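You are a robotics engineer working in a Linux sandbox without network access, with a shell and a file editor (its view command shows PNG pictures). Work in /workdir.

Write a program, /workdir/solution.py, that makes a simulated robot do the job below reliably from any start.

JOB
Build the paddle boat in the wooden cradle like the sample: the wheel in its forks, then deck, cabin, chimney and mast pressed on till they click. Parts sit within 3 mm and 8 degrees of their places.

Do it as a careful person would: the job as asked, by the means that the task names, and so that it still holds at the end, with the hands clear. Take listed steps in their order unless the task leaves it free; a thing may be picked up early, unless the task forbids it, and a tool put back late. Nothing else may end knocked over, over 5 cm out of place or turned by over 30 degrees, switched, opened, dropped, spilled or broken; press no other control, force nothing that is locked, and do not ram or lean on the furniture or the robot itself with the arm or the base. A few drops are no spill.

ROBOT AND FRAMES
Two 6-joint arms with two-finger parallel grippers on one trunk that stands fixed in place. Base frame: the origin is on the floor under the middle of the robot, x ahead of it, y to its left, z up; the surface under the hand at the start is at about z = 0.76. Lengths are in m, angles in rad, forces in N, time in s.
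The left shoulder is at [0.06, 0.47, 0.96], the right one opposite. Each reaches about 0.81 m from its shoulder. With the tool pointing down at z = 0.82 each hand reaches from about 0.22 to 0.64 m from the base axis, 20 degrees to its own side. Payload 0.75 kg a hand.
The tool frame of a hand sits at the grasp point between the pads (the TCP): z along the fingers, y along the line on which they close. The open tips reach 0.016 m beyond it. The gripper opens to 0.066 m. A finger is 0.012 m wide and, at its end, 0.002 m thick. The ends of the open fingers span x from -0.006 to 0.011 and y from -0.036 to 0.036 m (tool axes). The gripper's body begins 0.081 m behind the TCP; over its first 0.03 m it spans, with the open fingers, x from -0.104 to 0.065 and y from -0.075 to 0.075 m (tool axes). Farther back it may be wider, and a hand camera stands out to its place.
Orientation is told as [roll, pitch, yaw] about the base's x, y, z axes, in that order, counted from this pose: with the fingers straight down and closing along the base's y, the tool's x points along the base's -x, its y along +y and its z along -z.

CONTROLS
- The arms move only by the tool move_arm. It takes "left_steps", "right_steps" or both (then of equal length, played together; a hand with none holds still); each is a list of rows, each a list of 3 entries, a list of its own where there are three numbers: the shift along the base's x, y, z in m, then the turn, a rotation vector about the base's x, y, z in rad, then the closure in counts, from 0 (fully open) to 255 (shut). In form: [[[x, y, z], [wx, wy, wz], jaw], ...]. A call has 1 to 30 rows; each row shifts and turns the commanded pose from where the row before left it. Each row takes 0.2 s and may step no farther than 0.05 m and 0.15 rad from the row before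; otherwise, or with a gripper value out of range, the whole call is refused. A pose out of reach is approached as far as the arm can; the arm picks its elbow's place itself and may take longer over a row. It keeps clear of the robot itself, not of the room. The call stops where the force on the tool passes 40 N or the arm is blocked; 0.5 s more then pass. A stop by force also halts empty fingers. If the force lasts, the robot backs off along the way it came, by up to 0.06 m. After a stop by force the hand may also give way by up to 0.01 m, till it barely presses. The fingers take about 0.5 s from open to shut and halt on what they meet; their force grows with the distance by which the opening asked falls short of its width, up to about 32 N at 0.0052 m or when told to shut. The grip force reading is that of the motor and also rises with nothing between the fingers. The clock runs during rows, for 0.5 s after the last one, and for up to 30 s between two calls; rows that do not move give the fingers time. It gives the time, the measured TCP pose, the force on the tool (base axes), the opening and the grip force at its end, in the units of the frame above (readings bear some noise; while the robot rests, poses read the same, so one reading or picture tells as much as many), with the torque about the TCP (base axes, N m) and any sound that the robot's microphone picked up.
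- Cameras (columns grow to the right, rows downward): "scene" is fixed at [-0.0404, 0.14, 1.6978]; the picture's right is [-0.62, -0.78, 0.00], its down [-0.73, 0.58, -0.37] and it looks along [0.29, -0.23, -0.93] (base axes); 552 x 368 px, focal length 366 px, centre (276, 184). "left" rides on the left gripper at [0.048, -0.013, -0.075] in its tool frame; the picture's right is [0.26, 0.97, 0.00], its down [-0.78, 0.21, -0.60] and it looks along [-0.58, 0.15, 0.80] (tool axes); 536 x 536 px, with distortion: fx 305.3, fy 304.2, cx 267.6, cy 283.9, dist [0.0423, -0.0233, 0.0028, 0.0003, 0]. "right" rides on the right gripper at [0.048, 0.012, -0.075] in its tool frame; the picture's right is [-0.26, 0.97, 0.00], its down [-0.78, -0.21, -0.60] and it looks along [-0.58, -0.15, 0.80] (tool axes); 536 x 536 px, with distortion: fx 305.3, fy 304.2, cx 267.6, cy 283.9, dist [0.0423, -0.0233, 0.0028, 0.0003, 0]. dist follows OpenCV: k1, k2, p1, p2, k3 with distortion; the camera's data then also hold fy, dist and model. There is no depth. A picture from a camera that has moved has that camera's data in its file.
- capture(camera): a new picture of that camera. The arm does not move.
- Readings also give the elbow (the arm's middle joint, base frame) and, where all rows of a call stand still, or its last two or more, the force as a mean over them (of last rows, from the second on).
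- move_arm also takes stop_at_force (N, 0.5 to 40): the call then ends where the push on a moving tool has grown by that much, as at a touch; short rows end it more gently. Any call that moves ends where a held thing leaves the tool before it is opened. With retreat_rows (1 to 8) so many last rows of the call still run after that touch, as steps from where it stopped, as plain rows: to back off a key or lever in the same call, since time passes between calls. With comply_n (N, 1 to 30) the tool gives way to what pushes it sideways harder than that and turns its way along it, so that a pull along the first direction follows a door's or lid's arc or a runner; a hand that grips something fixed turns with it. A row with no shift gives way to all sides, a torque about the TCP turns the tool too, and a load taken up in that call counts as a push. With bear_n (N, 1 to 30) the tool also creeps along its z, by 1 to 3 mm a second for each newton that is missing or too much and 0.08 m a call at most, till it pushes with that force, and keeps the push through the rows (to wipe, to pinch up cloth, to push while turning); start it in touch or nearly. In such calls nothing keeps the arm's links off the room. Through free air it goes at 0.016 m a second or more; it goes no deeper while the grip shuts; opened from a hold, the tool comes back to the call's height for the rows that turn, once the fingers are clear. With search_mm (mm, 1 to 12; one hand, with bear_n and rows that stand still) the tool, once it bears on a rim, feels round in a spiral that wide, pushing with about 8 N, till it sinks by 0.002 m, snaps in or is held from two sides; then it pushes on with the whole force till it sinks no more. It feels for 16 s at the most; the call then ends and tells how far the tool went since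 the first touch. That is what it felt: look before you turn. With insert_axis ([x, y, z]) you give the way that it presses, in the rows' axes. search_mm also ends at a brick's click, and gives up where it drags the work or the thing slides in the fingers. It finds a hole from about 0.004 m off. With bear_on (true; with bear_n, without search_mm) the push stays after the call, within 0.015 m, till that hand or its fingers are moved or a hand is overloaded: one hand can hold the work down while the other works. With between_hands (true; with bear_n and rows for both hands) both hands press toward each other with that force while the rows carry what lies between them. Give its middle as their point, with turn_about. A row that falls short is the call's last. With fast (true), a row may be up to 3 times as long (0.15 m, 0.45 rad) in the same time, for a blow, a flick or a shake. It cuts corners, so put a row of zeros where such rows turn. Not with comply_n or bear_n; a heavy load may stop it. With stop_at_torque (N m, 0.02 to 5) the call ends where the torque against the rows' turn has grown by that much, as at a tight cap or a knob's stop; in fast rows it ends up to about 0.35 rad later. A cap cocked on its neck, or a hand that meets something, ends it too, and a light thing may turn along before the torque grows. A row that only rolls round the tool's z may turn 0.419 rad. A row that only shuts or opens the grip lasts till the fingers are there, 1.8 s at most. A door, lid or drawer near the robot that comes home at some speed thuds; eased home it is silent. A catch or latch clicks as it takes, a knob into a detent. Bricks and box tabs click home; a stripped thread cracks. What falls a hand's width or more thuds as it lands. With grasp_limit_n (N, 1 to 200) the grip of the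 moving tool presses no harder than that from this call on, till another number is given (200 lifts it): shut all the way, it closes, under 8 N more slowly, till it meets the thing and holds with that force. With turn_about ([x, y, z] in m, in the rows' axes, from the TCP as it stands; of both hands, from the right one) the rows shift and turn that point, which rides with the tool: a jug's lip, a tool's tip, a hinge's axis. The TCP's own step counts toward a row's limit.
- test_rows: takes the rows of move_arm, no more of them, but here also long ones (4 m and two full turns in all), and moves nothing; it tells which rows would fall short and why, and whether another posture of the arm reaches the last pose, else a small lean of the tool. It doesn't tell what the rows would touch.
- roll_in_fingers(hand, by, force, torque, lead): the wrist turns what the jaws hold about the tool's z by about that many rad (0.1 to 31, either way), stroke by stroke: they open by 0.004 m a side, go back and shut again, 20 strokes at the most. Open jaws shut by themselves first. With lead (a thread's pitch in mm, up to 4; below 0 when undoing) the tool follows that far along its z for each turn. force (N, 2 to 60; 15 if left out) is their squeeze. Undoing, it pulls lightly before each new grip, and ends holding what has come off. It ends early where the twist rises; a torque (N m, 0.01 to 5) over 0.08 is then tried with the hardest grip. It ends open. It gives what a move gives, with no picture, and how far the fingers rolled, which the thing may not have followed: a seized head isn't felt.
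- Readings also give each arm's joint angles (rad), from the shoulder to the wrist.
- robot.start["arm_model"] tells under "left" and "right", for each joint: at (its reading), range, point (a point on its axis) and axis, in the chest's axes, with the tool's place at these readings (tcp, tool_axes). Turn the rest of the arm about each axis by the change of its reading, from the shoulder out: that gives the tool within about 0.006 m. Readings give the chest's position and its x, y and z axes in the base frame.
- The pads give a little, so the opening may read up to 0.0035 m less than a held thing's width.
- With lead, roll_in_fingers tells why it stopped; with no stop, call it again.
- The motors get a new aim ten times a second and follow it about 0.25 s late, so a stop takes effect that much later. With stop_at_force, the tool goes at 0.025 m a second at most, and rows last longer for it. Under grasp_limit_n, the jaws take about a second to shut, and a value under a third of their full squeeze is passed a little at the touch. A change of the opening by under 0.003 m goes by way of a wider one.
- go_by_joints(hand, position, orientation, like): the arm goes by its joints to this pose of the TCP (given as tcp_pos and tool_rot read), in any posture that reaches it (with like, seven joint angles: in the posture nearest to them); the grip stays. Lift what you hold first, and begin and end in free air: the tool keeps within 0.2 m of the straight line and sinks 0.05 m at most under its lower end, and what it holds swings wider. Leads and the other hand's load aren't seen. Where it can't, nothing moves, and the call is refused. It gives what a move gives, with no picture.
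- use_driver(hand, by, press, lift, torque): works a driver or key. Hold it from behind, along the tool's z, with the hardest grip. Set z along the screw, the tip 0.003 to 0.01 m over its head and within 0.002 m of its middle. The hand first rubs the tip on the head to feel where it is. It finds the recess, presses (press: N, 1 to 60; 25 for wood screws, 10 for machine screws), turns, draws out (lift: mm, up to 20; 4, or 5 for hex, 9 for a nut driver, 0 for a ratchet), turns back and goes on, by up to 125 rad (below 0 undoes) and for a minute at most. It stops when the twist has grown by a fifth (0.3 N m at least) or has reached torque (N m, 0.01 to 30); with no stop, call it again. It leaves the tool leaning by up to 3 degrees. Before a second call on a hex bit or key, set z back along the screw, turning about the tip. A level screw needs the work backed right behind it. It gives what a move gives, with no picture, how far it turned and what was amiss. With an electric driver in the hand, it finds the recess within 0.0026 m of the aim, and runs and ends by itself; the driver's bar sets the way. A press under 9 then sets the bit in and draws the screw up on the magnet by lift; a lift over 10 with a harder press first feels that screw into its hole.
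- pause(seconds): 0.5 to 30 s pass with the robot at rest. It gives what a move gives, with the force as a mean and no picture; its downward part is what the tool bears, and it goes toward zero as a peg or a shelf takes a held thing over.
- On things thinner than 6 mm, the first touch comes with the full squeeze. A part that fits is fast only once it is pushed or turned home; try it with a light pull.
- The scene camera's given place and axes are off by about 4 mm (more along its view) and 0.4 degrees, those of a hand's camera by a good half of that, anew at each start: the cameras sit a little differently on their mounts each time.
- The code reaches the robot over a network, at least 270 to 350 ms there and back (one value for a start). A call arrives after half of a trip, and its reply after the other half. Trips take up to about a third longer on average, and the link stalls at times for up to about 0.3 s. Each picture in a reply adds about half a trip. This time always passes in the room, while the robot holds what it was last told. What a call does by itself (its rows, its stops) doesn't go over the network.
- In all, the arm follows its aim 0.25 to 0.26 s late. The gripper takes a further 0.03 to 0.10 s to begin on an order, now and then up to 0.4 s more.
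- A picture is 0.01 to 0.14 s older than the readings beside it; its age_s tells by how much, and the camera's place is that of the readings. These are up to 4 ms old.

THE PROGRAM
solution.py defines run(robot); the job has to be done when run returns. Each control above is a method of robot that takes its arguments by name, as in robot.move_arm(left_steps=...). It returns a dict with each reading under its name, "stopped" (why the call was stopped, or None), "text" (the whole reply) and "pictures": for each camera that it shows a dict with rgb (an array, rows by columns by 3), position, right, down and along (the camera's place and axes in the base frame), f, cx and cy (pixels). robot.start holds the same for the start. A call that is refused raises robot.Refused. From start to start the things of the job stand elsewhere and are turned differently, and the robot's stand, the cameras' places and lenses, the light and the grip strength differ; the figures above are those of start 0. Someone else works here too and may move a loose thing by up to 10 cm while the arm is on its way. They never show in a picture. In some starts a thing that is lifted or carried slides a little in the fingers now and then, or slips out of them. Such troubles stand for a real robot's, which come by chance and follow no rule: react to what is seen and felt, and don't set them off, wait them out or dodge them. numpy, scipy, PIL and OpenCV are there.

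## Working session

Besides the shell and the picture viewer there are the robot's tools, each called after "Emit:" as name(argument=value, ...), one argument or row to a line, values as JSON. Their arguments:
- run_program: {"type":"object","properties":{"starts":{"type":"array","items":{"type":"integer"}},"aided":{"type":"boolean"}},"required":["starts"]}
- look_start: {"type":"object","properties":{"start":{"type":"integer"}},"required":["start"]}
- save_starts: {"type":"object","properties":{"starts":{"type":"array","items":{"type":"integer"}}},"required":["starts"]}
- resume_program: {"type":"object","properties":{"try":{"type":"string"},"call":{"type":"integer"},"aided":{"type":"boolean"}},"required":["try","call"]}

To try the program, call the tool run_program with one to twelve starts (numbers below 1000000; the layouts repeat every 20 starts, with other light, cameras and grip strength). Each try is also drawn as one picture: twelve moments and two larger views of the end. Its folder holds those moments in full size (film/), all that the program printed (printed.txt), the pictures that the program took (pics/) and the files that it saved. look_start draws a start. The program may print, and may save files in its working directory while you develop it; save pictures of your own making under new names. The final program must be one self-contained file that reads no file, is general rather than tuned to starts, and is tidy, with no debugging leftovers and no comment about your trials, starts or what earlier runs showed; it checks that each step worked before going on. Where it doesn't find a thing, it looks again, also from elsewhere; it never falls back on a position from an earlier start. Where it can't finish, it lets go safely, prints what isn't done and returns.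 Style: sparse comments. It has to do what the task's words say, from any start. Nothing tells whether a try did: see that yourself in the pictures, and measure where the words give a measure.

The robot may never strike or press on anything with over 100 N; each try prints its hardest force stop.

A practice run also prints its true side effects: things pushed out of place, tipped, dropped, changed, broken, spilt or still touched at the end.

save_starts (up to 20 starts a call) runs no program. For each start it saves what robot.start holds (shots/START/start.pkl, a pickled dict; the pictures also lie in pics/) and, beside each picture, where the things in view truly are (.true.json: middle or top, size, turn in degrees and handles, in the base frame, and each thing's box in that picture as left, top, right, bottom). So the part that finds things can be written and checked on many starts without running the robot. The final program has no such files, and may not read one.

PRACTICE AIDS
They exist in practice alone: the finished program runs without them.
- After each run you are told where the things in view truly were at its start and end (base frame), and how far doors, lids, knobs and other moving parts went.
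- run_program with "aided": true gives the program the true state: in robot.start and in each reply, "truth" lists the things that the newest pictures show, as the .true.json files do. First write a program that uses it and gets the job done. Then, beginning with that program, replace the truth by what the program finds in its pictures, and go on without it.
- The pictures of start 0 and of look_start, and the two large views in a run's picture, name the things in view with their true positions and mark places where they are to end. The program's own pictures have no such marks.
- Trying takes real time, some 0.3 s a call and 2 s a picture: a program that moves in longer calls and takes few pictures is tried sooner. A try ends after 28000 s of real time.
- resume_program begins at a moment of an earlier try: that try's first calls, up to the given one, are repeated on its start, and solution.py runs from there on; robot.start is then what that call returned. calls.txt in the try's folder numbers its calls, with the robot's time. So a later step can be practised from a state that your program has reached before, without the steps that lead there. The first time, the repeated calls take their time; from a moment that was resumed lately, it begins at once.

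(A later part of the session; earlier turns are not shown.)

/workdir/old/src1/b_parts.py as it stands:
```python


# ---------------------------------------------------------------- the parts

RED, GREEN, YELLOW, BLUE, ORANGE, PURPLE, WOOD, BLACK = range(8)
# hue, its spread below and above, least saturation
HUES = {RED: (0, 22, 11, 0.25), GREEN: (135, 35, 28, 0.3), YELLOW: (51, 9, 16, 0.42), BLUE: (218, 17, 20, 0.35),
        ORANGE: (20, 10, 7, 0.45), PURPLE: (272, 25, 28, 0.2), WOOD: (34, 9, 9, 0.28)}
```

```bash
cd /workdir; cat src/b_parts.py
```

```text
# ---------------------------------------------------------------- the things

RED, GREEN, YELLOW, BLUE, ORANGE, PURPLE, WOOD, BLACK = range(8)
# hue, its spread below and above, least saturation
HUES = {RED: (0, 22, 11, 0.25), GREEN: (135, 35, 28, 0.3), YELLOW: (51, 9, 16, 0.42), BLUE: (218, 17, 20, 0.35),
        ORANGE: (20, 10, 7, 0.45), PURPLE: (272, 25, 28, 0.2), WOOD: (34, 9, 9, 0.28)}
TABLE = 760.0
PLATE = 10.0
# The boat's frame: x towards the bow, origin in the middle of the hull's bottom.
OUTLINE = np.array([[-40.4, -27], [34.7, -27], [61, -17.8], [79.5, 0], [61, 17.8], [34.7, 27], [-40.4, 27]])
RIM, DECK_TOP, SLOT_X, SLOT_Z = 27.8, 33.2, -63.6, 18.7
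CHIMNEY_X, CABIN_X, MAST_X = -25.5, 10.65, 48.8


def hull_shape():
    inner = inset(OUTLINE, 2.65)
    solids = [loft(at_height(inset(OUTLINE, 3.15), 0), at_height(OUTLINE, 5.3), RED)]
    solids += [prism([OUTLINE[k - 1], OUTLINE[k], inner[k], inner[k - 1]], 5.3, RIM, RED) for k in range(7)]
    for y0, y1 in ((27, 21.25), (-27, -21.25)):
        solids.append(box(-79.5, -40.4, y0, y1, 8.0, SLOT_Z, RED))
        for end, way in ((-79.5, -1), (-40.4, 1)):
            x = SLOT_X + 3.4 * way
            side = [(end, SLOT_Z), (x, SLOT_Z), (x, RIM - 1.6), (x + 1.6 * way, RIM), (end, RIM)]
            solids.append(loft([(x, y0, z) for x, z in side], [(x, y1, z) for x, z in side], RED))
    return Shape(solids, step=2.5)


def deck_shape():
    plug = inset(OUTLINE, 3.0)
    solids = [prism(OUTLINE, -5.3, 0, YELLOW), prism(plug, -10.6, -5.3, YELLOW),
              loft(at_height(inset(OUTLINE, 5.1), -12.7), at_height(plug, -10.6), YELLOW),
              box(-79.5, -40.4, 21.3, 27, -5.3, 0, YELLOW), box(-79.5, -40.4, -27, -21.3, -5.3, 0, YELLOW)]
    socket = at_height(rectangle(CABIN_X - 10.76, CABIN_X + 10.76, -8.66, 8.66), 0)
    holes = [ring_edges(4.6, 0, CHIMNEY_X), ring_edges(3.6, 0, MAST_X), loop_edges(socket)]
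    return Shape(solids, [(edges, YELLOW) for edges in holes], step=2.5)


def wheel_shape():
    solids = [blank(cylinder(16.8, -15.3, 15.3, GREEN))]
    for s in (1, -1):
        solids += [cylinder(19.1, s * 15.3, s * 17.3, GREEN), cylinder(6.4, s * 17.3, s * 19.9, GREEN),
                   cylinder(2.4, s * 19.9, s * 28, GREEN)]
    return Shape(solids, step=1.5)


def cabin_shape():
    plug = rectangle(-10.1, 10.1, -8.2, 8.2)
    return Shape([box(-18, 18, -15.8, 15.8, 0, 26.9, BLUE), box(-20, 20, -18, 18, 26.9, 29.5, BLUE),
                  prism(plug, -3.8, 0, BLUE),
                  loft(at_height(inset(plug, 1.5), -5.8), at_height(plug, -3.8), BLUE)], step=1.5)


def chimney_shape():
    return Shape([cylinder(8.75, 0, 30.3, ORANGE), cylinder(9.3, 30.3, 38.3, BLACK),
                  cylinder(3.4, -5.5, 0, ORANGE)], step=1.2)


def mast_shape():
    flag = [(0, 36.6), (-26.2, 47.6), (0, 58.6)]
    return Shape([cylinder(3.2, 2.7, 60.4, PURPLE), cylinder(5.5, 0, 2.7, PURPLE), cylinder(2.6, -5.5, 0, PURPLE),
                  loft([(x, -0.8, z) for x, z in flag], [(x, 0.8, z) for x, z in flag], PURPLE)], step=1.2)


def cradle_shape():
    def post(x, y, degrees, half):
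        side = [(0, 0), (8.7, 0), (8.7, 14.1), (4.5, 14.1), (0, 9.6)]
        solid = loft([(u, -half, z) for u, z in side], [(u, half, z) for u, z in side], WOOD)
        return solid.moved(pose(rot_z(degrees * DEG), (x, y, 0)))

    solids, marks = [box(-95.3, 99.1, -44.8, 44.8, -PLATE, 0, WOOD)], []
    for s in (1, -1):
        solids += [post(-31.6, s * 27.9, s * 90, 6.8), post(26.3, s * 27.9, s * 90, 6.8),
                   post(-80.5, s * 24, 180, 4.85), post(70.5, s * 9.6, s * 47, 5.8)]
        marks += [(ring_edges(3.2, 0.3, x, s * y, 12), WOOD) for x, y in ((-60.3, 37), (86.8, 35))]
    return Shape(solids, marks, step=2.5)


def rack_shape():
    holes = [(ring_edges(4.5, 0, -25.1), WOOD), (ring_edges(3.6, 0, 25.1), WOOD)]
    return Shape([box(-45.1, 45.1, -17.9, 17.9, -13.6, 0, WOOD)], holes, step=2.5)


def finger_solids(width):
    """The fingers in the hand's frame, whose origin lies between their tips."""
    solids = []
    for s in (1, -1):
        tip, near, far = s * width / 2, s * (width / 2 + 6), s * (width / 2 + 28.6)
        wedge = loft(at_height(rectangle(-26.8, 17.2, near, far), -61.3),
                     at_height(rectangle(-4.95, 5, tip, tip + s * 1.8), 0), BLACK)
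        wedge.edges = wedge.edges[4:]
        knuckle = cylinder(8, 0, 23.5, BLACK).moved(pose(rot_x(-s * np.pi / 2), (23, near, -73)))
        solids += [wedge, blank(knuckle), blank(box(-28, 24, near, far, -97, -61.3, BLACK))]
    return solids


@functools.cache
def hand_shape(width):
    """The fingers, their rail, the camera, the motor and the wrist."""
    body = [(-28, 22, -76, 76, -128, -97), (20, 63, -28, 28, -115, -84), (-108, -25, -42, 42, -160, -97),
            (-35, 30, -35, 35, -250, -128)]
    return Shape(finger_solids(width) + [box(*sides, BLACK) for sides in body], step=5)


class Grip:
    """A way to hold a part: the hand's pose in the part's frame and the opening to come with."""

    def __init__(self, point, closing, coming, width, opening, fits, cost=0.0):
        y, z = unit(closing), unit(coming)
        self.pose = pose(np.c_[cross(y, z), y, z], point)
        self.width, self.opening, self.fits, self.cost = width, opening, fits, cost


def grips_about(closing, degrees, point, width, opening, fits, beyond=0.0, cost=0.0):
    """Grips from above the part, tilted about the closing line, with the camera on either side."""
    out = []
    for a in degrees:
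        coming = rot(unit(closing) * a * DEG) @ -UP
        tips = np.array(point, float) + beyond * coming
        out += [Grip(tips, s * np.array(closing), coming, width, opening, fits, cost) for s in (1, -1)]
    return out


X, Y = np.eye(3)[:2]
TILTS = (0, 10, -10, 20, -20, 30, -30, 40, -40)
UNDER = (180, 160, -160, 140, -140)
ASIDE = (90, -90, 70, -70, 110, -110)


def hull_grips():
    out = grips_about(Y, TILTS, (-3, 0, 15), 53.1, 66, True)
    for x in (-25, 20):
        out += grips_about(Y, UNDER, (x, 0, 13), 53.1, 66, False)
        out += grips_about(Y, (0, 20, -20), (x, 0, 15), 53.1, 66, False)
        out += [Grip((x, s * 17, 13.8), k * UP, -s * Y, 27, 46, False, 1) for s in (1, -1) for k in (1, -1)]
    return out


def deck_grips():
    out = []
    for x in (0, -25, 22):
        out += grips_about(Y, TILTS, (x, 0, -4.3), 53.1, 66, True, cost=abs(x) / 50)
        out += grips_about(Y, UNDER, (x, 0, -1.8), 53.1, 66, False)
    return out


def wheel_grips():
    return [Grip((-10.5, 0, 0), s * UP, X, 33.8, 50, True) for s in (1, -1)]


def cabin_grips():
    out = []
    for closing, width, cost in ((Y, 31.6, 0), (X, 36, 0.2)):
        out += grips_about(closing, TILTS, (0, 0, 9), width, width + 22, True, cost=cost)
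        out += grips_about(closing, ASIDE + UNDER + (55, -55), (0, 0, 11), width - 0.5, width + 22, False)
    return out


def chimney_grips():
    return (grips_about(Y, (0, 10, 20, 30, 40), (0, 0, 21), 17.4, 40, True)
            + grips_about(Y, (90, 70, 110), (0, 0, 10), 17.4, 36, False, beyond=4)
            + grips_about(Y, (180, 160), (0, 0, 12), 17.4, 40, False))


def mast_grips():
    out = grips_about(Y, TILTS[:7], (0, 0, 48), 6, 26, True)
    for a in range(0, 180, 15):
        for z, cost in ((18, 0), (10, 0.3), (26, 0.3)):
            out += grips_about(rot_z(a * DEG) @ X, ASIDE[:4], (0, 0, z), 6, 22, False, beyond=2.6, cost=cost)
    return out


class Thing:
    """Something on the table. downs are the directions in its own frame in which it can lie."""

    def __init__(self, name, shape, colours, downs=(-UP,), home=None, grips=(), spins=1):
        self.name, self.shape, self.colours = name, shape, colours
        self.rests = [turn_onto(unit(d), -UP) for d in downs]
        self.home, self.grips = home, grips
        self.twins = [pose(rot_z(2 * np.pi * k / spins)) for k in range(spins)]
        self.round = spins > 2
        self.pose = None
        self.stay = None
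        self.in_place = False

    def middle(self, T=None):
        return apply(self.pose if T is None else T, self.shape.middle)

    def resting(self, R, x, y, level):
        """The pose with this turn in which its middle is over x, y and it stands on the level."""
        middle = R @ self.shape.middle
        return pose(R, (x - middle[0], y - middle[1], level - (self.shape.corners @ R[2]).min()))


def make_parts():
    """The parts in the order in which they are fitted."""
    on_deck = [shift(x, 0, DECK_TOP) for x in (0, CABIN_X, CHIMNEY_X, MAST_X)]
    cabin_downs = (-UP, UP, (1, 0, -0.08), (0, 1, -0.08), (0.58, 0, -0.81), (0, 0.6, -0.8))
    mast_downs = [(-np.sin(a * DEG), np.cos(a * DEG), 0.04) for a in (6, 174, -40, -90, -140, 35, 145)]
    return [
        Thing("hull", hull_shape(), [RED], (-UP, UP, Y, -Y), np.eye(4), hull_grips()),
        Thing("wheel", wheel_shape(), [GREEN], (X, (0.54, 0, -0.84)),
              pose(rot_x(np.pi / 2), (SLOT_X, 0, SLOT_Z + 2.4)), wheel_grips(), 72),
        Thing("deck", deck_shape(), [YELLOW], (-UP, UP), on_deck[0], deck_grips()),
        Thing("cabin", cabin_shape(), [BLUE], cabin_downs, on_deck[1], cabin_grips(), 2),
        Thing("chimney", chimney_shape(), [ORANGE, BLACK], (-UP, (1, 0, -0.016), UP), on_deck[2],
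              chimney_grips(), 24),
        Thing("mast", mast_shape(), [PURPLE], mast_downs, on_deck[3], mast_grips())]


def sample_shape(parts):
    stand = Shape([box(-70.7, 70.7, -27.6, 27.6, -20.5, 0, WOOD)])
    return joined([(p.shape, p.home) for p in parts] + [(stand, np.eye(4))], 2.5)
```

```bash
cd /workdir; cat src/c_view.py
```

```text
# ---------------------------------------------------------------- pictures

SWELL = 0.15


def ramp(x, lo, hi):
    return np.clip((x - lo) / (hi - lo), 0, 1)


class View:
    """One picture with its camera."""

    def __init__(self, picture):
        self.f = np.array([picture["f"], picture.get("fy", picture["f"])], float)
        self.centre = np.array([picture["cx"], picture["cy"]], float)
        self.dist = np.array(picture.get("dist", np.zeros(5)), float)
        axes = np.array([picture["right"], picture["down"], picture["along"]], float).T
        u, _, vt = np.linalg.svd(axes)
        self.pose = pose(u @ vt, 1000 * np.array(picture["position"], float))
        self.raw = np.asarray(picture["rgb"])[..., :3]
        self.height, self.width = self.raw.shape[:2]
        self.smooth = cv2.GaussianBlur(self.balanced(self.raw.astype(np.float32)), (0, 0), 0.7)
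        self.hsv = cv2.cvtColor(self.smooth / 255, cv2.COLOR_RGB2HSV)
        self.maps = {}
        self.blind = np.zeros((self.height, self.width), np.uint8)

    @staticmethod
    def balanced(rgb):
        """The picture with its brightest greys made one and the same light grey."""
        few = rgb[::4, ::4].reshape(-1, 3)
        top, low = few.max(1), few.min(1)
        pale = few[(top - low < 0.25 * top) & (top < 254) & (top > 75)]
        if len(pale) < 200:
            return rgb
        white = np.median(pale[pale.sum(1) >= np.median(pale.sum(1))], 0)
        return rgb * (200 / white).astype(np.float32)

    def likeness(self, colour):
        """How much each pixel looks like this colour, from 0 to 1."""
        if colour not in self.maps:
            h, s, v = self.hsv[..., 0], self.hsv[..., 1], self.hsv[..., 2]
            if colour == BLACK:
                out = ramp(-v, -0.43, -0.33) * ramp(-s * v, -0.09, -0.05)
            else:
                hue, below, above, sat = HUES[colour]
                d = (h - hue + 180) % 360 - 180
                out = (ramp(d, -below - 3, -below + 3) * ramp(-d, -above - 3, -above + 3)
                       * ramp(s, sat - 0.08, sat + 0.08) * ramp(s * v, 0.035, 0.07))
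            self.maps[colour] = out.astype(np.float32)
        return self.maps[colour]

    def project(self, P):
        """Pixels of points given in the camera's frame."""
        z = np.maximum(P[..., 2], 1.0)
        x, y = np.clip(P[..., 0] / z, -1.6, 1.6), np.clip(P[..., 1] / z, -1.6, 1.6)
        k1, k2, p1, p2 = self.dist[:4]
        r2 = x * x + y * y
        near = np.minimum(r2, 2.0)
        k = 1 + k1 * near + k2 * near * near
        return np.stack([x * k + 2 * p1 * x * y + p2 * (r2 + 2 * x * x),
                         y * k + p1 * (r2 + 2 * y * y) + 2 * p2 * x * y], -1) * self.f + self.centre

    def rays(self, pixels):
        K = np.array([[self.f[0], 0, self.centre[0]], [0, self.f[1], self.centre[1]], [0, 0, 1]])
        xy = cv2.undistortPoints(np.asarray(pixels, float).reshape(-1, 1, 2), K, self.dist).reshape(-1, 2)
        return np.c_[xy, np.ones(len(xy))]

    def on_level(self, pixels, z):
        """Where the pixels' rays meet the level z."""
        d = self.rays(pixels) @ self.pose[:3, :3].T
        return self.pose[:3, 3] + d * ((z - self.pose[2, 3]) / np.minimum(d[:, 2], -1e-3))[:, None]

    def pixels(self, P):
        return self.project(apply(inv(self.pose), P))

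    def within(self, uv, margin=3):
        return ((uv[..., 0] > margin) & (uv[..., 0] < self.width - 1 - margin)
                & (uv[..., 1] > margin) & (uv[..., 1] < self.height - 1 - margin))

    def paint(self, solids, T, corner=(0, 0), size=None, scale=1.0):
        """Draws solids at the pose T: each pixel holds the colour's number plus one."""
        out = np.zeros(size or (self.height, self.width), np.uint8)
        P = apply(inv(self.pose) @ T, np.concatenate([s.corners for s in solids]))
        uv = np.round(((self.project(P) + 0.5 - corner) * scale - 0.5) * 8).astype(np.int32)
        ends = np.cumsum([0] + [len(s.corners) for s in solids])
        depth = np.add.reduceat(P[:, 2], ends[:-1]) / np.diff(ends)
        for k in np.argsort(-depth):
            if depth[k] > 0:
                cv2.fillConvexPoly(out, cv2.convexHull(uv[ends[k]:ends[k + 1]]), solids[k].colour + 1, shift=3)
        return out

    def pixels_per_mm(self, point):
        return self.f[0] / max(apply(inv(self.pose), point)[2], 20.0)


def grown(mask, r):
    r = max(int(round(r)), 1)
    return cv2.dilate((mask > 0).astype(np.uint8), cv2.getStructuringElement(cv2.MORPH_ELLIPSE, (2 * r + 1,) * 2))


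def sample(image, uv):
    uv = uv.astype(np.float32)
    return cv2.remap(image, uv[..., 0], uv[..., 1], cv2.INTER_LINEAR, borderMode=cv2.BORDER_REPLICATE)


class Outline:
    """The edge points of a shape that a view shows, for a pose T in the camera's frame."""

    def __init__(self, view, shape, T, others=()):
        self.view = view
        eye = inv(T)[:3, 3]
        points, along, colour = shape.samples(eye)
        P = apply(T, points)
        uv = view.project(P)
        index = np.flatnonzero((P[:, 2] > 15) & view.within(uv))
        if len(index):
            index = index[view.blind[uv[index, 1].astype(int), uv[index, 0].astype(int)] == 0]
        if len(index):
            index = index[shape.first_hit(eye, points[index], 0.12)[0] > 1 - 0.7 / P[index, 2]]
        for other, To in others:
            if len(index):
                back = inv(To)
                index = index[other.first_hit(back[:3, 3], apply(back, P[index]), -0.3)[0] > 1 - 2.5 / P[index, 2]]
        across = np.cross(along[index], unit(points[index] - eye))
        index, across = (a[np.linalg.norm(across, axis=1) > 0.25] for a in (index, across))
        self.index, self.points = index, points[index]
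        self.colour = colour[index]
        self.rim = np.zeros(len(index), bool)
        self.normal = np.zeros((len(index), 2))
        self.uv = uv[index]
        if not len(index):
            return
        across = unit(across) * (1.5 * P[index, 2] / view.f[0])[:, None]
        colours = np.array([s.colour for s in shape.solids])
        sides = []
        for sign in (1, -1):
            t, which = shape.first_hit(eye, self.points + sign * across)
            sides.append(np.where(np.isfinite(t), colours[which], -1))
        flip = (sides[0] == self.colour) & (sides[1] != self.colour)
        self.rim = (sides[0] == self.colour) != (sides[1] == self.colour)
        across[flip] *= -1
        tangent = unit(view.project(apply(T, self.points + 0.2 * along[index])) - self.uv)
        self.normal = np.c_[-tangent[:, 1], tangent[:, 0]]
        outward = view.project(apply(T, self.points + across)) - self.uv
        self.normal *= np.sign((self.normal * outward).sum(1) + 1e-9)[:, None]

    def match(self, reach, inner=True):
        """Seeks each point's edge along its normal. Sets the places found and their weights."""
        view, n = self.view, len(self.index)
        self.found, self.weight, self.offset = self.uv.copy(), np.zeros(n), np.zeros(n)
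        if not n:
            return self
        pitch = 0.5 if reach < 6 else 1.0
        s = np.arange(-reach - 3, reach + 3.01, pitch)
        line = self.uv[:, None] + s[None, :, None] * self.normal[:, None]
        side = np.c_[-self.normal[:, 1], self.normal[:, 0]][:, None]
        rgb = sum(sample(view.smooth, line + k * side) for k in (-1.2, 0, 1.2)) / 3
        like = np.zeros((n, len(s)), np.float32)
        for c in np.unique(self.colour):
            like[self.colour == c] = sample(view.likeness(c), line[self.colour == c])
        hidden = sample(view.blind, line).astype(bool) | ~view.within(line, 0)
        a, b = int(round(1 / pitch)), int(round(2.5 / pitch))
        mid = slice(b, len(s) - b)
        slope = np.linalg.norm(np.roll(rgb, -a, 1) - np.roll(rgb, a, 1), axis=2)
        peak = ((slope >= np.roll(slope, 1, 1)) & (slope > np.roll(slope, -1, 1)))[:, mid]
        inside, outside = like[:, :-2 * b], like[:, 2 * b:]
        level = slope[:, mid] / (12 + 0.15 * np.linalg.norm(rgb[:, mid], axis=2))
        strength = np.minimum(level, 1.0)
        rim = strength * np.clip(inside - outside + 0.15 * inside, 0, 1) * (0.8 + 0.05 * np.minimum(level, 4))
        crease = 0.5 * strength * np.maximum(inside, outside) * (level > 0.2) * inner
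        score = np.where(self.rim[:, None], rim, crease) * peak * ~hidden[:, mid] * (np.abs(s[mid]) <= reach)
        best = (score * np.exp(-0.5 * (s[mid] / (0.7 * reach)) ** 2)).argmax(1)
        rows = np.arange(n)
        lo, top, hi = (slope[rows, best + b + k] for k in (-1, 0, 1))
        self.offset = s[best + b] + pitch * np.clip(0.5 * (lo - hi) / np.minimum(lo - 2 * top + hi, -1e-6), -1, 1)
        self.found = self.uv + self.offset[:, None] * self.normal
        self.weight = np.where(score[rows, best] > 0.08, score[rows, best], 0)
        return self

    def misses(self, T):
        return ((self.view.project(apply(T, self.points)) - self.found) * self.normal).sum(1)

    def slopes(self, T):
        """How the misses change with a nudge of T."""
        P = apply(T, self.points)
        g = np.stack([((self.view.project(P + 0.01 * e) - self.view.project(P)) * self.normal).sum(1) / 0.01
                      for e in np.eye(3)], 1)
        return np.c_[g, np.cross(P - T[:3, 3], g)]


class Fit:
    """A shape's pose, drawn onto the edges in one or more views.

    firm is the inverse covariance of the first guess; others are shapes, with their poses, that may hide it.
    """

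    def __init__(self, views, shape, T, firm, reaches=(8, 5, 3, 2), others=()):
        anchor, swell = T, 0.0
        self.info = np.zeros((6, 6))
        for reach in reaches:
            lines = [self.outline(view, shape, T, others).match(reach, inner=reach < 5) for view in views]
            if sum(np.count_nonzero(line.weight) for line in lines) < 6:
                break
            for k in range(4):
                H, g = np.zeros((7, 7)), np.zeros(7)
                for line in lines:
                    seen = inv(line.view.pose) @ T
                    r = line.misses(seen) + swell * line.rim
                    w = line.weight / (1 + (r / max(0.45, reach / (2.0 + k))) ** 2) ** 2 / max(0.7, reach / 3) ** 2
                    J = np.c_[line.slopes(seen) @ both_ways(line.view.pose).T, line.rim]
                    H += J.T @ (J * w[:, None])
                    g += J.T @ (w * r)
                H[6, 6] += SWELL ** -2
                g[6] += swell * SWELL ** -2
                self.info = H[:6, :6] - np.outer(H[:6, 6], H[6, :6]) / H[6, 6]
                H[:6, :6] += firm
                g[:6] += firm @ gap(T, anchor)
                d = -np.linalg.solve(H, g)
                T, swell = nudged(T, d), swell + d[6]
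        self.pose = T
        self.lines = [self.outline(view, shape, T, others).match(2.5) for view in views]
        rim = np.concatenate([line.rim for line in self.lines])
        hit = np.concatenate([(line.weight > 0.12) & (np.abs(line.offset) < 1.3) for line in self.lines])
        self.count = int((hit & rim).sum())
        self.share = self.count / max(int(rim.sum()), 1)
        self.inner = int((hit & ~rim).sum()) / max(int((~rim).sum()), 10)

    @staticmethod
    def outline(view, shape, T, others):
        back = inv(view.pose)
        return Outline(view, shape, back @ T, [(other, back @ To) for other, To in others])


class Patch:
    """The piece of a view around a point, as far as it has a thing's colours."""

    def __init__(self, view, thing, point, hidden, seed=None):
        self.view, self.thing = view, thing
        radius = thing.shape.radius * view.pixels_per_mm(point)
        self.scale = min(1.0, 45 / radius)
        self.margin = int(0.5 * radius * self.scale) + 2
        half = int(1.9 * radius + 6)
        self.corner = np.round(view.pixels(point)).astype(int) - half
        self.size = (int(2 * half * self.scale),) * 2
        warp = np.c_[np.eye(2), 0.5 - self.corner] * self.scale - [[0, 0, 0.5]]

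        def cut(image):
            image = cv2.GaussianBlur(image.astype(np.float32), (0, 0), 0.35 / self.scale)
            return cv2.warpAffine(image, warp, self.size)

        self.free = cut(hidden == 0)
        self.like = {c: cut(view.likeness(c)) * self.free for c in thing.colours}
        self.total = float((sum(self.like.values()) * (1 if seed is None else cut(seed))).sum())

    def paint(self, T):
        return self.view.paint(self.thing.shape.solids, T, self.corner, self.size, self.scale)

    def overlap(self, T):
        """How well the thing at T covers its colour, from 0 to 1, and the share of it that is in sight."""
        labels = self.paint(T)
        own = np.isin(labels, np.add(self.thing.colours, 1))
        common = sum(like[labels == c + 1].sum() for c, like in self.like.items())
        seen = self.free[own].sum()
        return common / max(seen + max(self.total - common, 0), 1), seen / max(own.sum(), 1)

    def slide(self, T):
        """Shifts the thing over the table to where it covers its colour best."""
        m = self.margin
        labels = self.paint(T)[m:-m, m:-m]
        masks = {c: (labels == c + 1).astype(np.float32) for c in self.like}
        common = sum(cv2.matchTemplate(self.like[c], masks[c], cv2.TM_CCORR) for c in masks)
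        whole = sum(masks.values())
        seen = cv2.matchTemplate(self.free, whole, cv2.TM_CCORR)
        score = common / (0.9 * seen + 0.1 * whole.sum() + np.maximum(self.total - common, 0) + 1)
        dy, dx = np.unravel_index(score.argmax(), score.shape)
        middle = self.thing.middle(T)
        moved = self.view.on_level([self.view.pixels(middle) + np.array([dx - m, dy - m]) / self.scale], middle[2])
        return float(score[dy, dx]), shift(*(moved[0] - middle)) @ T


def blobs(view, thing, hidden, level):
    """Spots of the thing's colours that are big enough: their places on the level and their masks."""
    like = sum(view.likeness(c) for c in thing.colours) * (hidden == 0)
    scale = view.pixels_per_mm(view.on_level([view.centre], level)[0])
    count, labels = cv2.connectedComponents(grown(like > 0.5, min(3 * scale, 4)))
    weights = np.bincount(labels.ravel(), like.ravel(), count)
    out = []
    for k in [k for k in np.argsort(-weights) if k and weights[k] > 5][:60]:
        rows, columns = np.nonzero((labels == k) & (like > 0.5))
        point = view.on_level([(columns.mean(), rows.mean())], level)[0]
        if 0.04 < weights[k] / (thing.shape.radius * view.pixels_per_mm(point)) ** 2 < 12:
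            out.append((point, labels == k))
    return out


def guesses(view, thing, point, seed, hidden, level, rests=None):
    """Poses in which the thing would make this spot of colour, each with its score, best first."""
    patch = Patch(view, thing, point, hidden, grown(seed, 8 * view.pixels_per_mm(point)))
    pixel, out = view.pixels(point), []
    for R in thing.rests[:rests]:
        height = thing.middle(thing.resting(R, 0, 0, level))[2]
        x, y = view.on_level([pixel], height)[0, :2]
        upright = abs(R[2, 2]) > 0.99
        turns = 1 if upright and thing.round else 24 // len(thing.twins) if upright else 24
        tried = [patch.slide(thing.resting(rot_z(k * 15 * DEG) @ R, x, y, level)) for k in range(turns)]
        peaks = [t for k, t in enumerate(tried) if t[0] >= max(tried[k - 1][0], tried[(k + 1) % turns][0])]
        for _, T in sorted(peaks, key=lambda t: -t[0])[:2]:
            for step in (6, 3):
                spun = [thing.resting(rot_z(a * DEG) @ T[:3, :3], *thing.middle(T)[:2], level) for a in (0, -step, step)]
                score, T = max((patch.slide(S) for S in spun), key=lambda t: t[0])
            out.append((score, T))
    return sorted(out, key=lambda t: -t[0])
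```

```bash
cd /workdir; cat src/d_arm.py
```

```text
# ---------------------------------------------------------------- the arms

JOINTS = [0, 1, 3, 4, 5, 6]
DOWNWARD = np.diag([-1.0, 1.0, -1.0])
TIPS = shift(3.2, 0, 16.3)
# A joint comes to rest short of its command by its play, and gives way to the arm's weight.
PLAY = np.array([0.0035, 0.019, 0.009, 0.0033, 0.0035, 0.004])
SAG = np.array([0.0, 0.015, 0.003, 0.18, 0.3, 0.0])
LIFT = np.array([0.0, -1.0, 0.0, 0.0, 1.0, 0.0])


class Trouble(Exception):
    """A step did not work; the job goes on from what is then seen."""


class Link:
    """The robot, with its latest readings."""

    def __init__(self, robot):
        self.robot, self.reading = robot, robot.start

    def call(self, control, **arguments):
        try:
            self.reading = getattr(self.robot, control)(**arguments)
        except self.robot.Refused as why:
            raise Trouble(f"the robot refused a move: {why}")
        return self.reading

    def picture(self, camera):
        return self.robot.capture(camera=camera)["pictures"][camera]


def jaw_counts(width):
    return int(np.clip(round(255 * (1 - width / 66)), 0, 255))


def attitude(yaw, lean=0.0):
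    """The hand's turn: pointing down, leant away from its camera, then turned about the vertical."""
    return rot_z(yaw) @ rot_y(-lean) @ DOWNWARD


class Arm:
    def __init__(self, link, side):
        self.link, self.side = link, side
        start = link.robot.start
        model = start["arm_model"][side]
        chest = pose(np.array(start["chest axes"]).T, 1000 * np.array(start["chest position"]))
        self.at = np.array(model["at"])[JOINTS]
        self.limits = np.array(model["range"])[JOINTS] + [0.12, -0.12]
        self.limits[2, 0], self.limits[4, 0] = 0.3, 0.3
        self.points = apply(chest, 1000 * np.array(model["point"])[JOINTS])
        self.axes = unit(np.array(model["axis"])[JOINTS] @ chest[:3, :3].T)
        u, _, vt = np.linalg.svd(np.array(model["tool_axes"]).T)
        self.tcp = chest @ pose(u @ vt, 1000 * np.array(model["tcp"]))
        self.shoulder = self.points[1]
        self.wrist = apply(inv(self.tcp), self.points[4])
        self.offsets, self.tool = np.zeros(6), TIPS
        self.mount = inv(self.tcp @ TIPS) @ View(start["pictures"][side]).pose
        self.sign = np.sign(self.shoulder[1])
        self.aim, self.jaw = self.q, 0
        self.held, self.grip = None, None

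    @property
    def q(self):
        return np.array(self.link.reading[self.side + "_joint angles"])[JOINTS]

    @property
    def width(self):
        return 1000 * self.link.reading[self.side + "_gripper_width"]

    def chain(self, q):
        """The TCP's pose and the joints' axes and places at these angles."""
        R, p = np.eye(3), np.zeros(3)
        axes, points = np.zeros((6, 3)), np.zeros((6, 3))
        for k in range(6):
            axes[k], points[k] = R @ self.axes[k], R @ self.points[k] + p
            R = R @ rot(self.axes[k] * (q[k] - self.at[k]))
            p = points[k] - R @ self.points[k]
        return pose(R, p) @ self.tcp, axes, points

    def hand(self, q=None):
        """Where the fingertips truly are at these readings."""
        return self.chain((self.q if q is None else q) + self.offsets)[0] @ self.tool

    def jacobian(self, q, point):
        _, axes, points = self.chain(q + self.offsets)
        return np.c_[np.cross(axes, point - points), axes].T

    def solve(self, H):
        """The readings at which the hand is at H, with the elbow up, or None."""
        T = H @ inv(self.tool)
        a, d = self.axes, np.zeros(6)
        upper, fore = self.points[2] - self.shoulder, self.points[4] - self.points[2]
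        goal = apply(T, self.wrist) - self.shoulder
        bend = (goal @ goal - upper @ upper - fore @ fore) / (2 * norm(upper) * norm(fore))
        if abs(bend) > 1:
            return None
        d[0] = turn_about(a[0], upper + fore, goal)
        d[2] = np.arccos(bend) - turn_about(a[2], upper, fore)
        R1, R3 = rot(a[0] * d[0]), rot(a[2] * d[2])
        d[1] = turn_about(a[1], upper + R3 @ fore, R1.T @ goal)
        M = (R1 @ rot(a[1] * d[1]) @ R3).T @ T[:3, :3] @ self.tcp[:3, :3].T
        d[4] = np.arccos(np.clip(a[3] @ M @ a[5], -1, 1)) - turn_about(a[4], a[3], a[5])
        R5 = rot(a[4] * d[4])
        d[3] = turn_about(a[3], R5 @ a[5], M @ a[5])
        d[5] = turn_about(a[5], a[4], (rot(a[3] * d[3]) @ R5).T @ M @ a[4])
        q = wrap(self.at + d - self.offsets)
        return q if self.allows(q) else None

    def allows(self, q):
        return bool(((q > self.limits[:, 0]) & (q < self.limits[:, 1])).all())

    def strain(self, q):
        """How awkward a posture is."""
        return float((max(0, 0.9 - q[2]) / 0.45) ** 2 + (max(0, 0.7 - q[4]) / 0.35) ** 2
                     + (max(0, q[4] - 1.9) / 0.2) ** 2 + (q[3] / 2.2) ** 2 + (q[5] / 2.7) ** 6)

    def sag(self, q):
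        T, axes, points = self.chain(q)
        masses = ((points[2], 2, 0.9), (points[4], 4, 0.9), (apply(T, (0, 0, -110)), 6, 1.0))
        return SAG * [sum(m * cross(p - points[k], UP) @ axes[k] for p, last, m in masses if k < last) / 1000
                      for k in range(6)]

    def send(self, aims, **options):
        """Plays commanded joint angles, one row each, and gives the replies."""
        rows, last = [], self.chain(self.aim)[0]
        for a, b in zip([self.aim] + aims, aims):
            step = gap(self.chain(b)[0], last)
            n = int(max(norm(step[:3]) / 46, norm(step[3:]) / 0.138)) + 1
            for k in range(1, n + 1):
                T = self.chain(a + (b - a) * k / n)[0]
                step, last = gap(T, last), T
                rows.append([(step[:3] / 1000).tolist(), step[3:].tolist(), self.jaw])
        replies = []
        for k in range(0, len(rows), 30):
            replies.append(self.link.call("move_arm", **{self.side + "_steps": rows[k:k + 30]}, **options))
            if replies[-1]["stopped"]:
                self.aim = self.q
                return replies
        self.aim = aims[-1]
        return replies

    def follow(self, path, trust=1.0):
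        """Moves through these readings, leading each joint by its play."""
        before, last, aims = self.q, self.q, []
        way = np.clip((self.aim - last - self.sag(last)) / PLAY, -1, 1)
        for q in path:
            way = np.clip(way + (q - last) / 0.0006, -1, 1)
            aims.append(q + self.sag(q) + PLAY * way)
            last = q
        reply = self.send(aims + aims[-1:])[-1]
        if reply["stopped"]:
            raise Trouble("the arm was stopped: " + reply["stopped"])
        lead = self.aim - self.q - self.sag(self.q)
        likely = np.where(np.abs(self.q - before) > 0.002, PLAY * way, np.clip(lead, -PLAY, PLAY))
        self.aim = self.aim + trust * (likely - lead)

    def eased(self, a, b, speed):
        """Readings from a to b along which the hand starts and ends gently; speed in mm a row."""
        steps = [gap(self.hand(a + (b - a) * (k + 1) / 4), self.hand(a + (b - a) * k / 4)) for k in range(4)]
        n = int(1.25 * 4 * max(max(norm(s[:3]) / speed, norm(s[3:]) / 0.135) for s in steps)) + 1
        t = np.arange(1, n + 1) / n
        return [a + (b - a) * s for s in 0.5 * t + 0.5 * (3 * t * t - 2 * t ** 3)]

    def line(self, H, speed=12.0, trust=1.0):
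        """Moves the hand straight to H."""
        here = self.hand()
        step = gap(H, here)
        n = int(max(norm(step[:3]) / speed, norm(step[3:]) / 0.1)) + 1
        path = [self.solve(nudged(here, step * k / n)) for k in range(1, n + 1)]
        if any(q is None for q in path):
            raise Trouble("out of reach")
        self.follow(path, trust)

    def set_jaw(self, width, **options):
        self.jaw = jaw_counts(width)
        replies = self.send([self.aim], **options)
        return replies + self.send([self.aim] * 2)

    def view(self, picture=None):
        view = View(picture or self.link.picture(self.side))
        view.arm, view.q, view.opening = self, self.q, self.width
        view.pose = self.hand() @ self.mount
        view.blind = grown(view.paint(finger_solids(self.width), self.hand()), 3)
        return view

    def fit_mount(self, views):
        """Finds the camera's place on the hand from the outline of the fingers."""
        mount, firm = self.mount, firmness(2.5, 0.15)
        for reaches in ((25, 18, 12), (8, 5, 3, 2)):
            info, pull = np.zeros((6, 6)), np.zeros(6)
            for view in views:
                bare = copy.copy(view)
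                bare.pose, bare.blind = mount, np.zeros_like(view.blind)
                camera = pose(None, mount[:3, 3])
                fingers = joined([(Shape(finger_solids(view.opening)), inv(camera))], 1.5)
                fit = Fit([bare], fingers, camera, firm, reaches)
                if fit.share > 0.4:
                    info += fit.info
                    pull += fit.info @ gap(fit.pose, camera)
            d = np.linalg.solve(info + firm, pull)
            mount = nudged(mount, -d)
        self.mount = mount
```

```bash
cd /workdir; cat src/e_world.py; cat dev/k.py; cat dev/t3.py
```

```text
# ---------------------------------------------------------------- what is where

WORK_AREA = np.array([[170.0, -470], [700, 600]])
OFFSETS = np.diag((np.array([2.0, 1.0, 1.0, 3.5, 2.0, 3.0]) * DEG) ** -2)
CAMERA_NOISE = np.linalg.inv(firmness(0.25, 0.08))


class Stay:
    """A spell in which a thing keeps still, with what the hands' cameras saw of it."""

    def __init__(self, T, firm):
        self.pose, self.anchor, self.firm, self.sights = T, T, firm, []


class World:
    def __init__(self, link, arms):
        self.link, self.arms = link, arms
        self.parts = make_parts()
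        self.hull, self.wheel, self.deck, self.cabin, self.chimney, self.mast = self.parts
        self.cradle = Thing("cradle", cradle_shape(), [WOOD])
        self.rack = Thing("rack", rack_shape(), [WOOD], spins=2)
        self.sample = Thing("sample", sample_shape(self.parts), [p.colours[0] for p in self.parts])
        self.things = [self.sample, self.cradle, self.rack] + self.parts
        self.stays = []
        self.overview = None

    def placed(self, but=()):
        return [t for t in self.things if t.pose is not None and t not in but]

    def home(self, part):
        return (self.cradle if part is self.hull or not self.hull.in_place else self.hull).pose @ part.home

    # -------- calibration

    def begin_stay(self, thing, T):
        """Notes that the thing now keeps still at about T; if it lies flat, its height and tilt are known."""
        firm = firmness(30, 20)
        for R, level in itertools.product(thing.rests, (TABLE, TABLE + PLATE)):
            flat = thing.resting(turn_onto(T[:3, :3] @ R[2], UP) @ T[:3, :3], *thing.middle(T)[:2], level)
            off = gap(flat, T)
            if np.abs(R[2]).max() > 0.9999 and abs(off[2]) < 2 and norm(off[3:]) < 3 * DEG:
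                T, firm = flat, firmness((30, 30, 0.6), (0.3, 0.3, 20))
                break
        thing.pose, thing.stay = T, Stay(T, firm)
        self.stays.append(thing.stay)

    def note(self, thing, view, fit):
        axes = both_ways(view.pose)
        seen = inv(view.pose) @ fit.pose
        spread = np.linalg.inv(0.4 * axes.T @ fit.info @ axes + firmness(50, 30))
        noise = lever(seen[:3, 3]) @ CAMERA_NOISE @ lever(seen[:3, 3]).T
        if thing.round:
            spread[3:, 3:] += np.outer(seen[:3, 2], seen[:3, 2])
        thing.stay.sights.append((view.arm, view.q, seen, np.linalg.inv(spread + noise)))

    def adjust(self, rounds=3):
        """Finds the joints' offsets and the things' poses that agree best with all that was seen."""
        self.stays = [s for s in self.stays if s.sights]
        for turn in range(rounds):
            n = 24 + 6 * len(self.stays)
            H, g = np.zeros((n, n)), np.zeros(n)

            def add(index, J, weight, r):
                H[np.ix_(index, index)] += J.T @ weight @ J
                g[index] += J.T @ weight @ r

            for k, arm in enumerate(self.arms):
                J = arm.jacobian(arm.at, arm.tcp[:3, 3])[:3] / 10
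                add(12 * k + np.arange(6), np.eye(6), OFFSETS + J.T @ J, arm.offsets)
                add(12 * k + np.arange(6, 12), np.eye(6), firmness(0.7, 0.15), gap(inv(TIPS) @ arm.tool, np.eye(4)))
            for k, stay in enumerate(self.stays):
                own = 24 + 6 * k + np.arange(6)
                add(own, np.eye(6), stay.firm, gap(stay.pose, stay.anchor))
                for arm, q, seen, weight in stay.sights:
                    hand = arm.hand(q)
                    T, axes = hand @ arm.mount @ seen, both_ways(hand @ arm.mount)
                    r, weight = gap(T, stay.pose), axes @ weight @ axes.T
                    J = np.c_[arm.jacobian(q, T[:3, 3]), lever(T[:3, 3] - hand[:3, 3]) @ both_ways(hand), -np.eye(6)]
                    doubt = 1 + (r @ weight @ r / 25 if turn >= rounds - 3 else 0)
                    add(np.r_[12 * self.arms.index(arm) + np.arange(12), own], J, weight / doubt, r)
            d = -np.linalg.solve(H, g)
            for k, arm in enumerate(self.arms):
                arm.offsets = arm.offsets + d[12 * k:12 * k + 6]
                arm.tool = arm.tool @ nudged(np.eye(4), d[12 * k + 6:12 * k + 12])
            for k, stay in enumerate(self.stays):
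                stay.pose = nudged(stay.pose, d[24 + 6 * k:30 + 6 * k])
        for thing in self.things:
            if thing.stay:
                thing.pose = thing.stay.pose

    # -------- seeing

    def in_front(self, thing):
        """The shapes that may hide a thing, with their poses."""
        others = [(t.shape, t.pose) for t in self.placed([thing]) if t.stay or t.in_place or t is self.sample]
        return others + [(a.held.shape, a.hand() @ a.grip) for a in self.arms if a.held not in (None, thing)]

    def hidden(self, view, thing):
        """The pixels that tell nothing about a thing: fingers, arms, and other things of its colours."""
        own = sum(view.likeness(c) for c in thing.colours) > 0.5
        dark = (view.likeness(BLACK) > 0.5) & (view.blind == 0)
        if BLACK in thing.colours:
            r = 13 * view.pixels_per_mm(view.on_level([view.centre], TABLE + 38)[0])
            dark = grown(grown(~dark, r) == 0, r + 2) > 0
        out = (view.blind > 0) | dark
        for other in self.placed([thing]):
            labels = view.paint(other.shape.solids, other.pose)
            margin = (4 if other.stay else 8) * view.pixels_per_mm(other.middle())
            out |= grown(np.isin(labels, np.add(thing.colours, 1)), min(margin, 25)) > 0
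            if other is self.sample or other.in_place:
                out |= (labels > 0) & ~own
        return out

    def candidates(self, view, thing, near=None, within=60.0):
        """Scored poses for the thing in one view, best first."""
        hidden, out = self.hidden(view, thing), []
        for point, seed in blobs(view, thing, hidden, TABLE + 10):
            if not ((point[:2] > WORK_AREA[0]) & (point[:2] < WORK_AREA[1])).all():
                continue
            if near is None or norm(point[:2] - near[:2]) < within:
                levels = [TABLE]
                if self.cradle.pose is not None and thing in self.parts:
                    local = apply(inv(self.cradle.pose), point)
                    levels += [TABLE + PLATE] * bool(abs(local[0]) < 110 and abs(local[1]) < 55)
                for level in levels:
                    out += guesses(view, thing, point, seed, hidden, level, 1 if near is None else None)
        return sorted(out, key=lambda t: -t[0])

    def locate_roughly(self, thing, views):
        found = [c for view in views for c in self.candidates(view, thing)[:1]]
        score, T = max(found, key=lambda t: t[0], default=(0, None))
        thing.pose, thing.stay = T if score > (0.25 if thing in self.parts else 0.4) else None, None
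        return thing.pose is not None

    def agreement(self, view, thing, T):
        """How well the thing at T covers its colour in the view, and the share of it that is in sight."""
        if apply(inv(view.pose), thing.middle(T))[2] < 30 or not view.within(view.pixels(thing.middle(T)), -60):
            return 0.0, 0.0
        return Patch(view, thing, thing.middle(T), self.hidden(view, thing)).overlap(T)

    def identify(self, thing, views, within=60.0):
        """Finds how the thing lies from close views of where it is thought to be."""
        near = thing.middle()
        starts = [T for view in views for _, T in self.candidates(view, thing, near, within)[:7]]
        others, best, tried = self.in_front(thing), None, []
        for T in starts:
            if any(self.alike(thing, T, S, 3, 10) for S in tried):
                continue
            tried.append(T)
            fit = Fit(views, thing.shape, T, firmness(5, 12 if thing is self.mast else 5), (10, 7, 5, 3, 2), others)
            cover = [self.agreement(view, thing, fit.pose) for view in views]
            overlap = sum(a * b for a, b in cover) / max(sum(b for _, b in cover), 0.3)
            score = fit.share + overlap + 0.3 * fit.inner
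            if fit.count > 20 and fit.share > 0.5 and overlap > 0.5 and (best is None or score > best[0]):
                best = score, fit.pose
        if best is None:
            return False
        self.begin_stay(thing, best[1])
        for view in views:
            self.refit(thing, view, adjust=False)
        self.adjust()
        return bool(thing.stay.sights)

    @staticmethod
    def alike(thing, A, B, mm, degrees):
        if thing.round:
            ends = angle_between(A[:3, 2], B[:3, 2])
            turn = min(ends, np.pi - ends) if thing.name == "wheel" else ends
        else:
            turn = min(norm(gap(A @ S, B)[3:]) for S in thing.twins)
        return norm(thing.middle(A) - thing.middle(B)) < mm and turn < degrees * DEG

    def refit(self, thing, view, adjust=True, reaches=(6, 4, 3, 2)):
        """Measures a still thing anew. Gives its pose as this view shows it, or None if it is not there."""
        others = self.in_front(thing)
        fit = Fit([view], thing.shape, thing.pose, firmness(3, 3), reaches, others)
        if fit.count < 14 or fit.share < 0.55:
            return None
        self.note(thing, view, fit)
        if adjust:
            self.adjust(2)
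        return fit.pose

    # -------- room

    def room(self, shape, T, but=()):
        """The gap between a shape at T and the things on the table."""
        return min([distance(shape, T, t.shape, t.pose) for t in self.placed(but)], default=30.0)

    def gaps(self, arm, H, opening, but=()):
        """The gaps from the hand at H, with what it holds, to the things and the other hand, and to the table."""
        shapes = [(hand_shape(round(opening)), H)] + ([(arm.held.shape, H @ arm.grip)] if arm.held else [])
        other = self.other(arm)
        theirs = [(hand_shape(round(other.width)), other.hand())]
        theirs += [(other.held.shape, other.hand() @ other.grip)] if other.held else []
        least = min(min([self.room(s, T, but)] + [distance(s, T, *o) for o in theirs]) for s, T in shapes)
        return least, min(apply(T, s.corners)[:, 2].min() for s, T in shapes) - TABLE

    def other(self, arm):
        return self.arms[1 - self.arms.index(arm)]

    def route(self, arm, goal, opening):
        """Readings through which the arm gets to the goal with room to spare, as low as it can."""
        def spare(q):
            things, table = self.gaps(arm, arm.hand(q), opening)
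            return min(things, table - 18)

        start = arm.q
        ends = [(arm.hand(q)[:3, 3], spare(q) - 1.5) for q in (start, goal)]

        def clear(a, b):
            step = gap(arm.hand(a), arm.hand(b))
            n = int(norm(step[:3]) / 18 + norm(step[3:]) / 0.15) + 2
            for k in sorted(range(1, n + 1), key=lambda k: abs(k - n / 2)):
                q = a + (b - a) * k / n
                tip = arm.hand(q)[:3, 3]
                if spare(q) < min([17] + [least + 0.25 * norm(tip - p) for p, least in ends]):
                    return False
            return True

        lifts = (0, 0.06, 0.12, 0.2, 0.3, 0.42)
        ups = [[q + k * LIFT for k in lifts if k == 0 or arm.allows(q + k * LIFT)] for q in (start, goal)]
        for a, b in sorted(itertools.product(*ups), key=lambda ab: -ab[0][1] - ab[1][1]):
            legs = [(start, a), (a, b), (b, goal)]
            if clear(a, b) and all(clear(*leg) for leg in legs[::2] if norm(leg[0] - leg[1]) > 1e-6):
                return [leg for leg in legs if norm(leg[0] - leg[1]) > 1e-6]
        return None

    def travel(self, arm, H, opening=None):
        goal = arm.solve(H)
        legs = None if goal is None else self.route(arm, goal, max(arm.width, opening or 0))
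        if legs is None:
            raise Trouble("there is no free way for the hand")
        if opening is not None:
            arm.jaw = jaw_counts(opening)
        arm.follow([q for a, b in legs for q in arm.eased(a, b, 30 if arm.held else 40)] or [goal])

    def park(self, arm):
        H = pose(attitude(-0.5 * arm.sign), (300, 400 * arm.sign, TABLE + 230))
        if norm(arm.hand()[:3, 3] - H[:3, 3]) > 40:
            self.travel(arm, H, None if arm.held else 66)

    def viewpoint(self, arm, point, reach, before=(), but=(), spread=False):
        """A pose from which the hand's camera sees the point well, unlike the poses before."""
        ray = arm.mount[:3, :3] @ unit([0, -0.46, 1])
        facing = np.arctan2(*(point - arm.shoulder)[1::-1])
        found = []
        for turn, lean, far in itertools.product(range(-120, 121, 30), range(-30, 46, 15), (1, 1.25)):
            R = attitude(facing + turn * DEG, lean * DEG)
            H = pose(R, point - R @ (arm.mount[:3, 3] + ray * reach * far))
            q = arm.solve(H)
            if q is None or apply(H, (0, 0, -216))[2] < TABLE + 165:
                continue
            cost = 0.5 * arm.strain(q) + 0.15 * norm(q - arm.q) + 2 * (far - 1) + 0.3 * (1 + (R @ ray)[2]) / 0.2
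            for B in before:
                cost += 3 * max(0, 1 - angle_between(R @ ray, B[:3, :3] @ ray) / (42 * DEG))
                cost += spread * 2 * max(0, 1 - norm(gap(H, B)[3:]) / (75 * DEG))
            found.append((cost, H))
        for _, H in sorted(found, key=lambda t: t[0]):
            eye = (H @ arm.mount)[:3, 3]
            blocked = any(t.shape.first_hit(apply(inv(t.pose), eye), apply(inv(t.pose), [point]), -8)[0][0] < 0.9
                          for t in self.placed(but) if t is self.sample or t.in_place)
            things, table = self.gaps(arm, H, 66)
            if not blocked and things > 22 and table > 45:
                return H
        return None

    def views_of(self, arm, point, reach, count, but=(), spread=False, before=()):
        self.park(self.other(arm))
        poses, views = list(before), []
        for _ in range(count):
            H = self.viewpoint(arm, point, reach, poses, but, spread)
            if H is not None:
                self.travel(arm, H, 66)
                poses.append(H)
                views.append(arm.view())
        return views

    def nearest_arm(self, point):
        return min(self.arms, key=lambda a: norm(point - a.shoulder) + 1000 * (a.held is not None))
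import glob,os,pickle,json,sys,time
for _f in sorted(glob.glob('/workdir/src/*.py')):
    exec(compile(open(_f).read(),_f,'exec'))
sys.path.insert(0,'/workdir/dev')
from zoom import tile
np.set_printoptions(precision=1,suppress=True,linewidth=200)
def draw(view,items,size=None,s=3,pad=15,box=None,others=(),text=None):
    lines=[Fit.outline(view,shape,T,list(others)+[o for o in items if o[0] is not shape]).match(2.5) for shape,T in items]
    uv=np.concatenate([l.uv for l in lines]+[np.zeros((0,2))])
    if not len(uv): uv=np.array([[100.,100],[400,300]])
    lo=np.maximum(uv.min(0)-pad,0).astype(int); hi=np.minimum(uv.max(0)+pad,[view.width,view.height]).astype(int)
    if box is not None: lo,hi=np.array(box[:2]),np.array(box[2:])
    if size: s=size/max(hi-lo)
    im=cv2.resize(np.ascontiguousarray(view.raw[lo[1]:hi[1],lo[0]:hi[0]]),None,fx=s,fy=s,interpolation=cv2.INTER_CUBIC)
    for line in lines:
      for u,r,w,o in zip(line.uv,line.rim,line.weight,line.offset):
        q=(u-lo+.5)*s-.5; good=w>0.1 and abs(o)<1.2
        col=((0,255,255) if r else (255,255,255)) if good else ((255,0,255) if r else (0,0,0))
        cv2.circle(im,(int(q[0]*4),int(q[1]*4)),4 if s>1.5 else 2,col,-1,cv2.LINE_AA,2)
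    if text: cv2.putText(im,text,(3,12),0,0.42,(0,0,0),3); cv2.putText(im,text,(3,12),0,0.42,(255,255,0),1)
    return im
def save(ims,cols,name='/workdir/pics/z.png'): cv2.imwrite(name,tile(ims,cols)[...,::-1])
def start(n): return pickle.load(open(f'/workdir/shots/{n}/start.pkl','rb'))
def truth(n):
    T={}
    for c in('scene','left','right'):
        for t in json.load(open(f'/workdir/shots/{n}/pics/000_{c}.true.json'))['things']: T[t['name'].split()[-1]]=t
    return T
from k import *
class R:
    def __init__(s,n): s.start=start(n)
ims=[]
for n in range(20):
    r=R(n); link=Link(r); arms=[Arm(link,s) for s in('left','right')]; W=World(link,arms); v=View(r.start['pictures']['scene']); T=truth(n); out=[]; t=time.time()
    for th in W.things:
        c=W.candidates(v,th); W.locate_roughly(th,[v])
        key=dict(sample='boat').get(th.name,th.name)
        p=np.array(T[key]['centre'])*1000 if key in T else np.array(T['boat']['centre'])*1000-dict(cradle=[124,64,0],rack=[79,302,0]).get(key,[0,0,0])
        out.append(f"{th.name[:2]} "+('none' if not c else f"{c[0][0]:.2f} d{norm((th.middle(c[0][1])-p)[:2]):.0f}"))
    print(n,' | '.join(out),f'{time.time()-t:.1f}s')
    ims.append(draw(v,[(t.shape,t.pose) for t in W.placed()],size=370,text=str(n)))
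save(ims,4)
```

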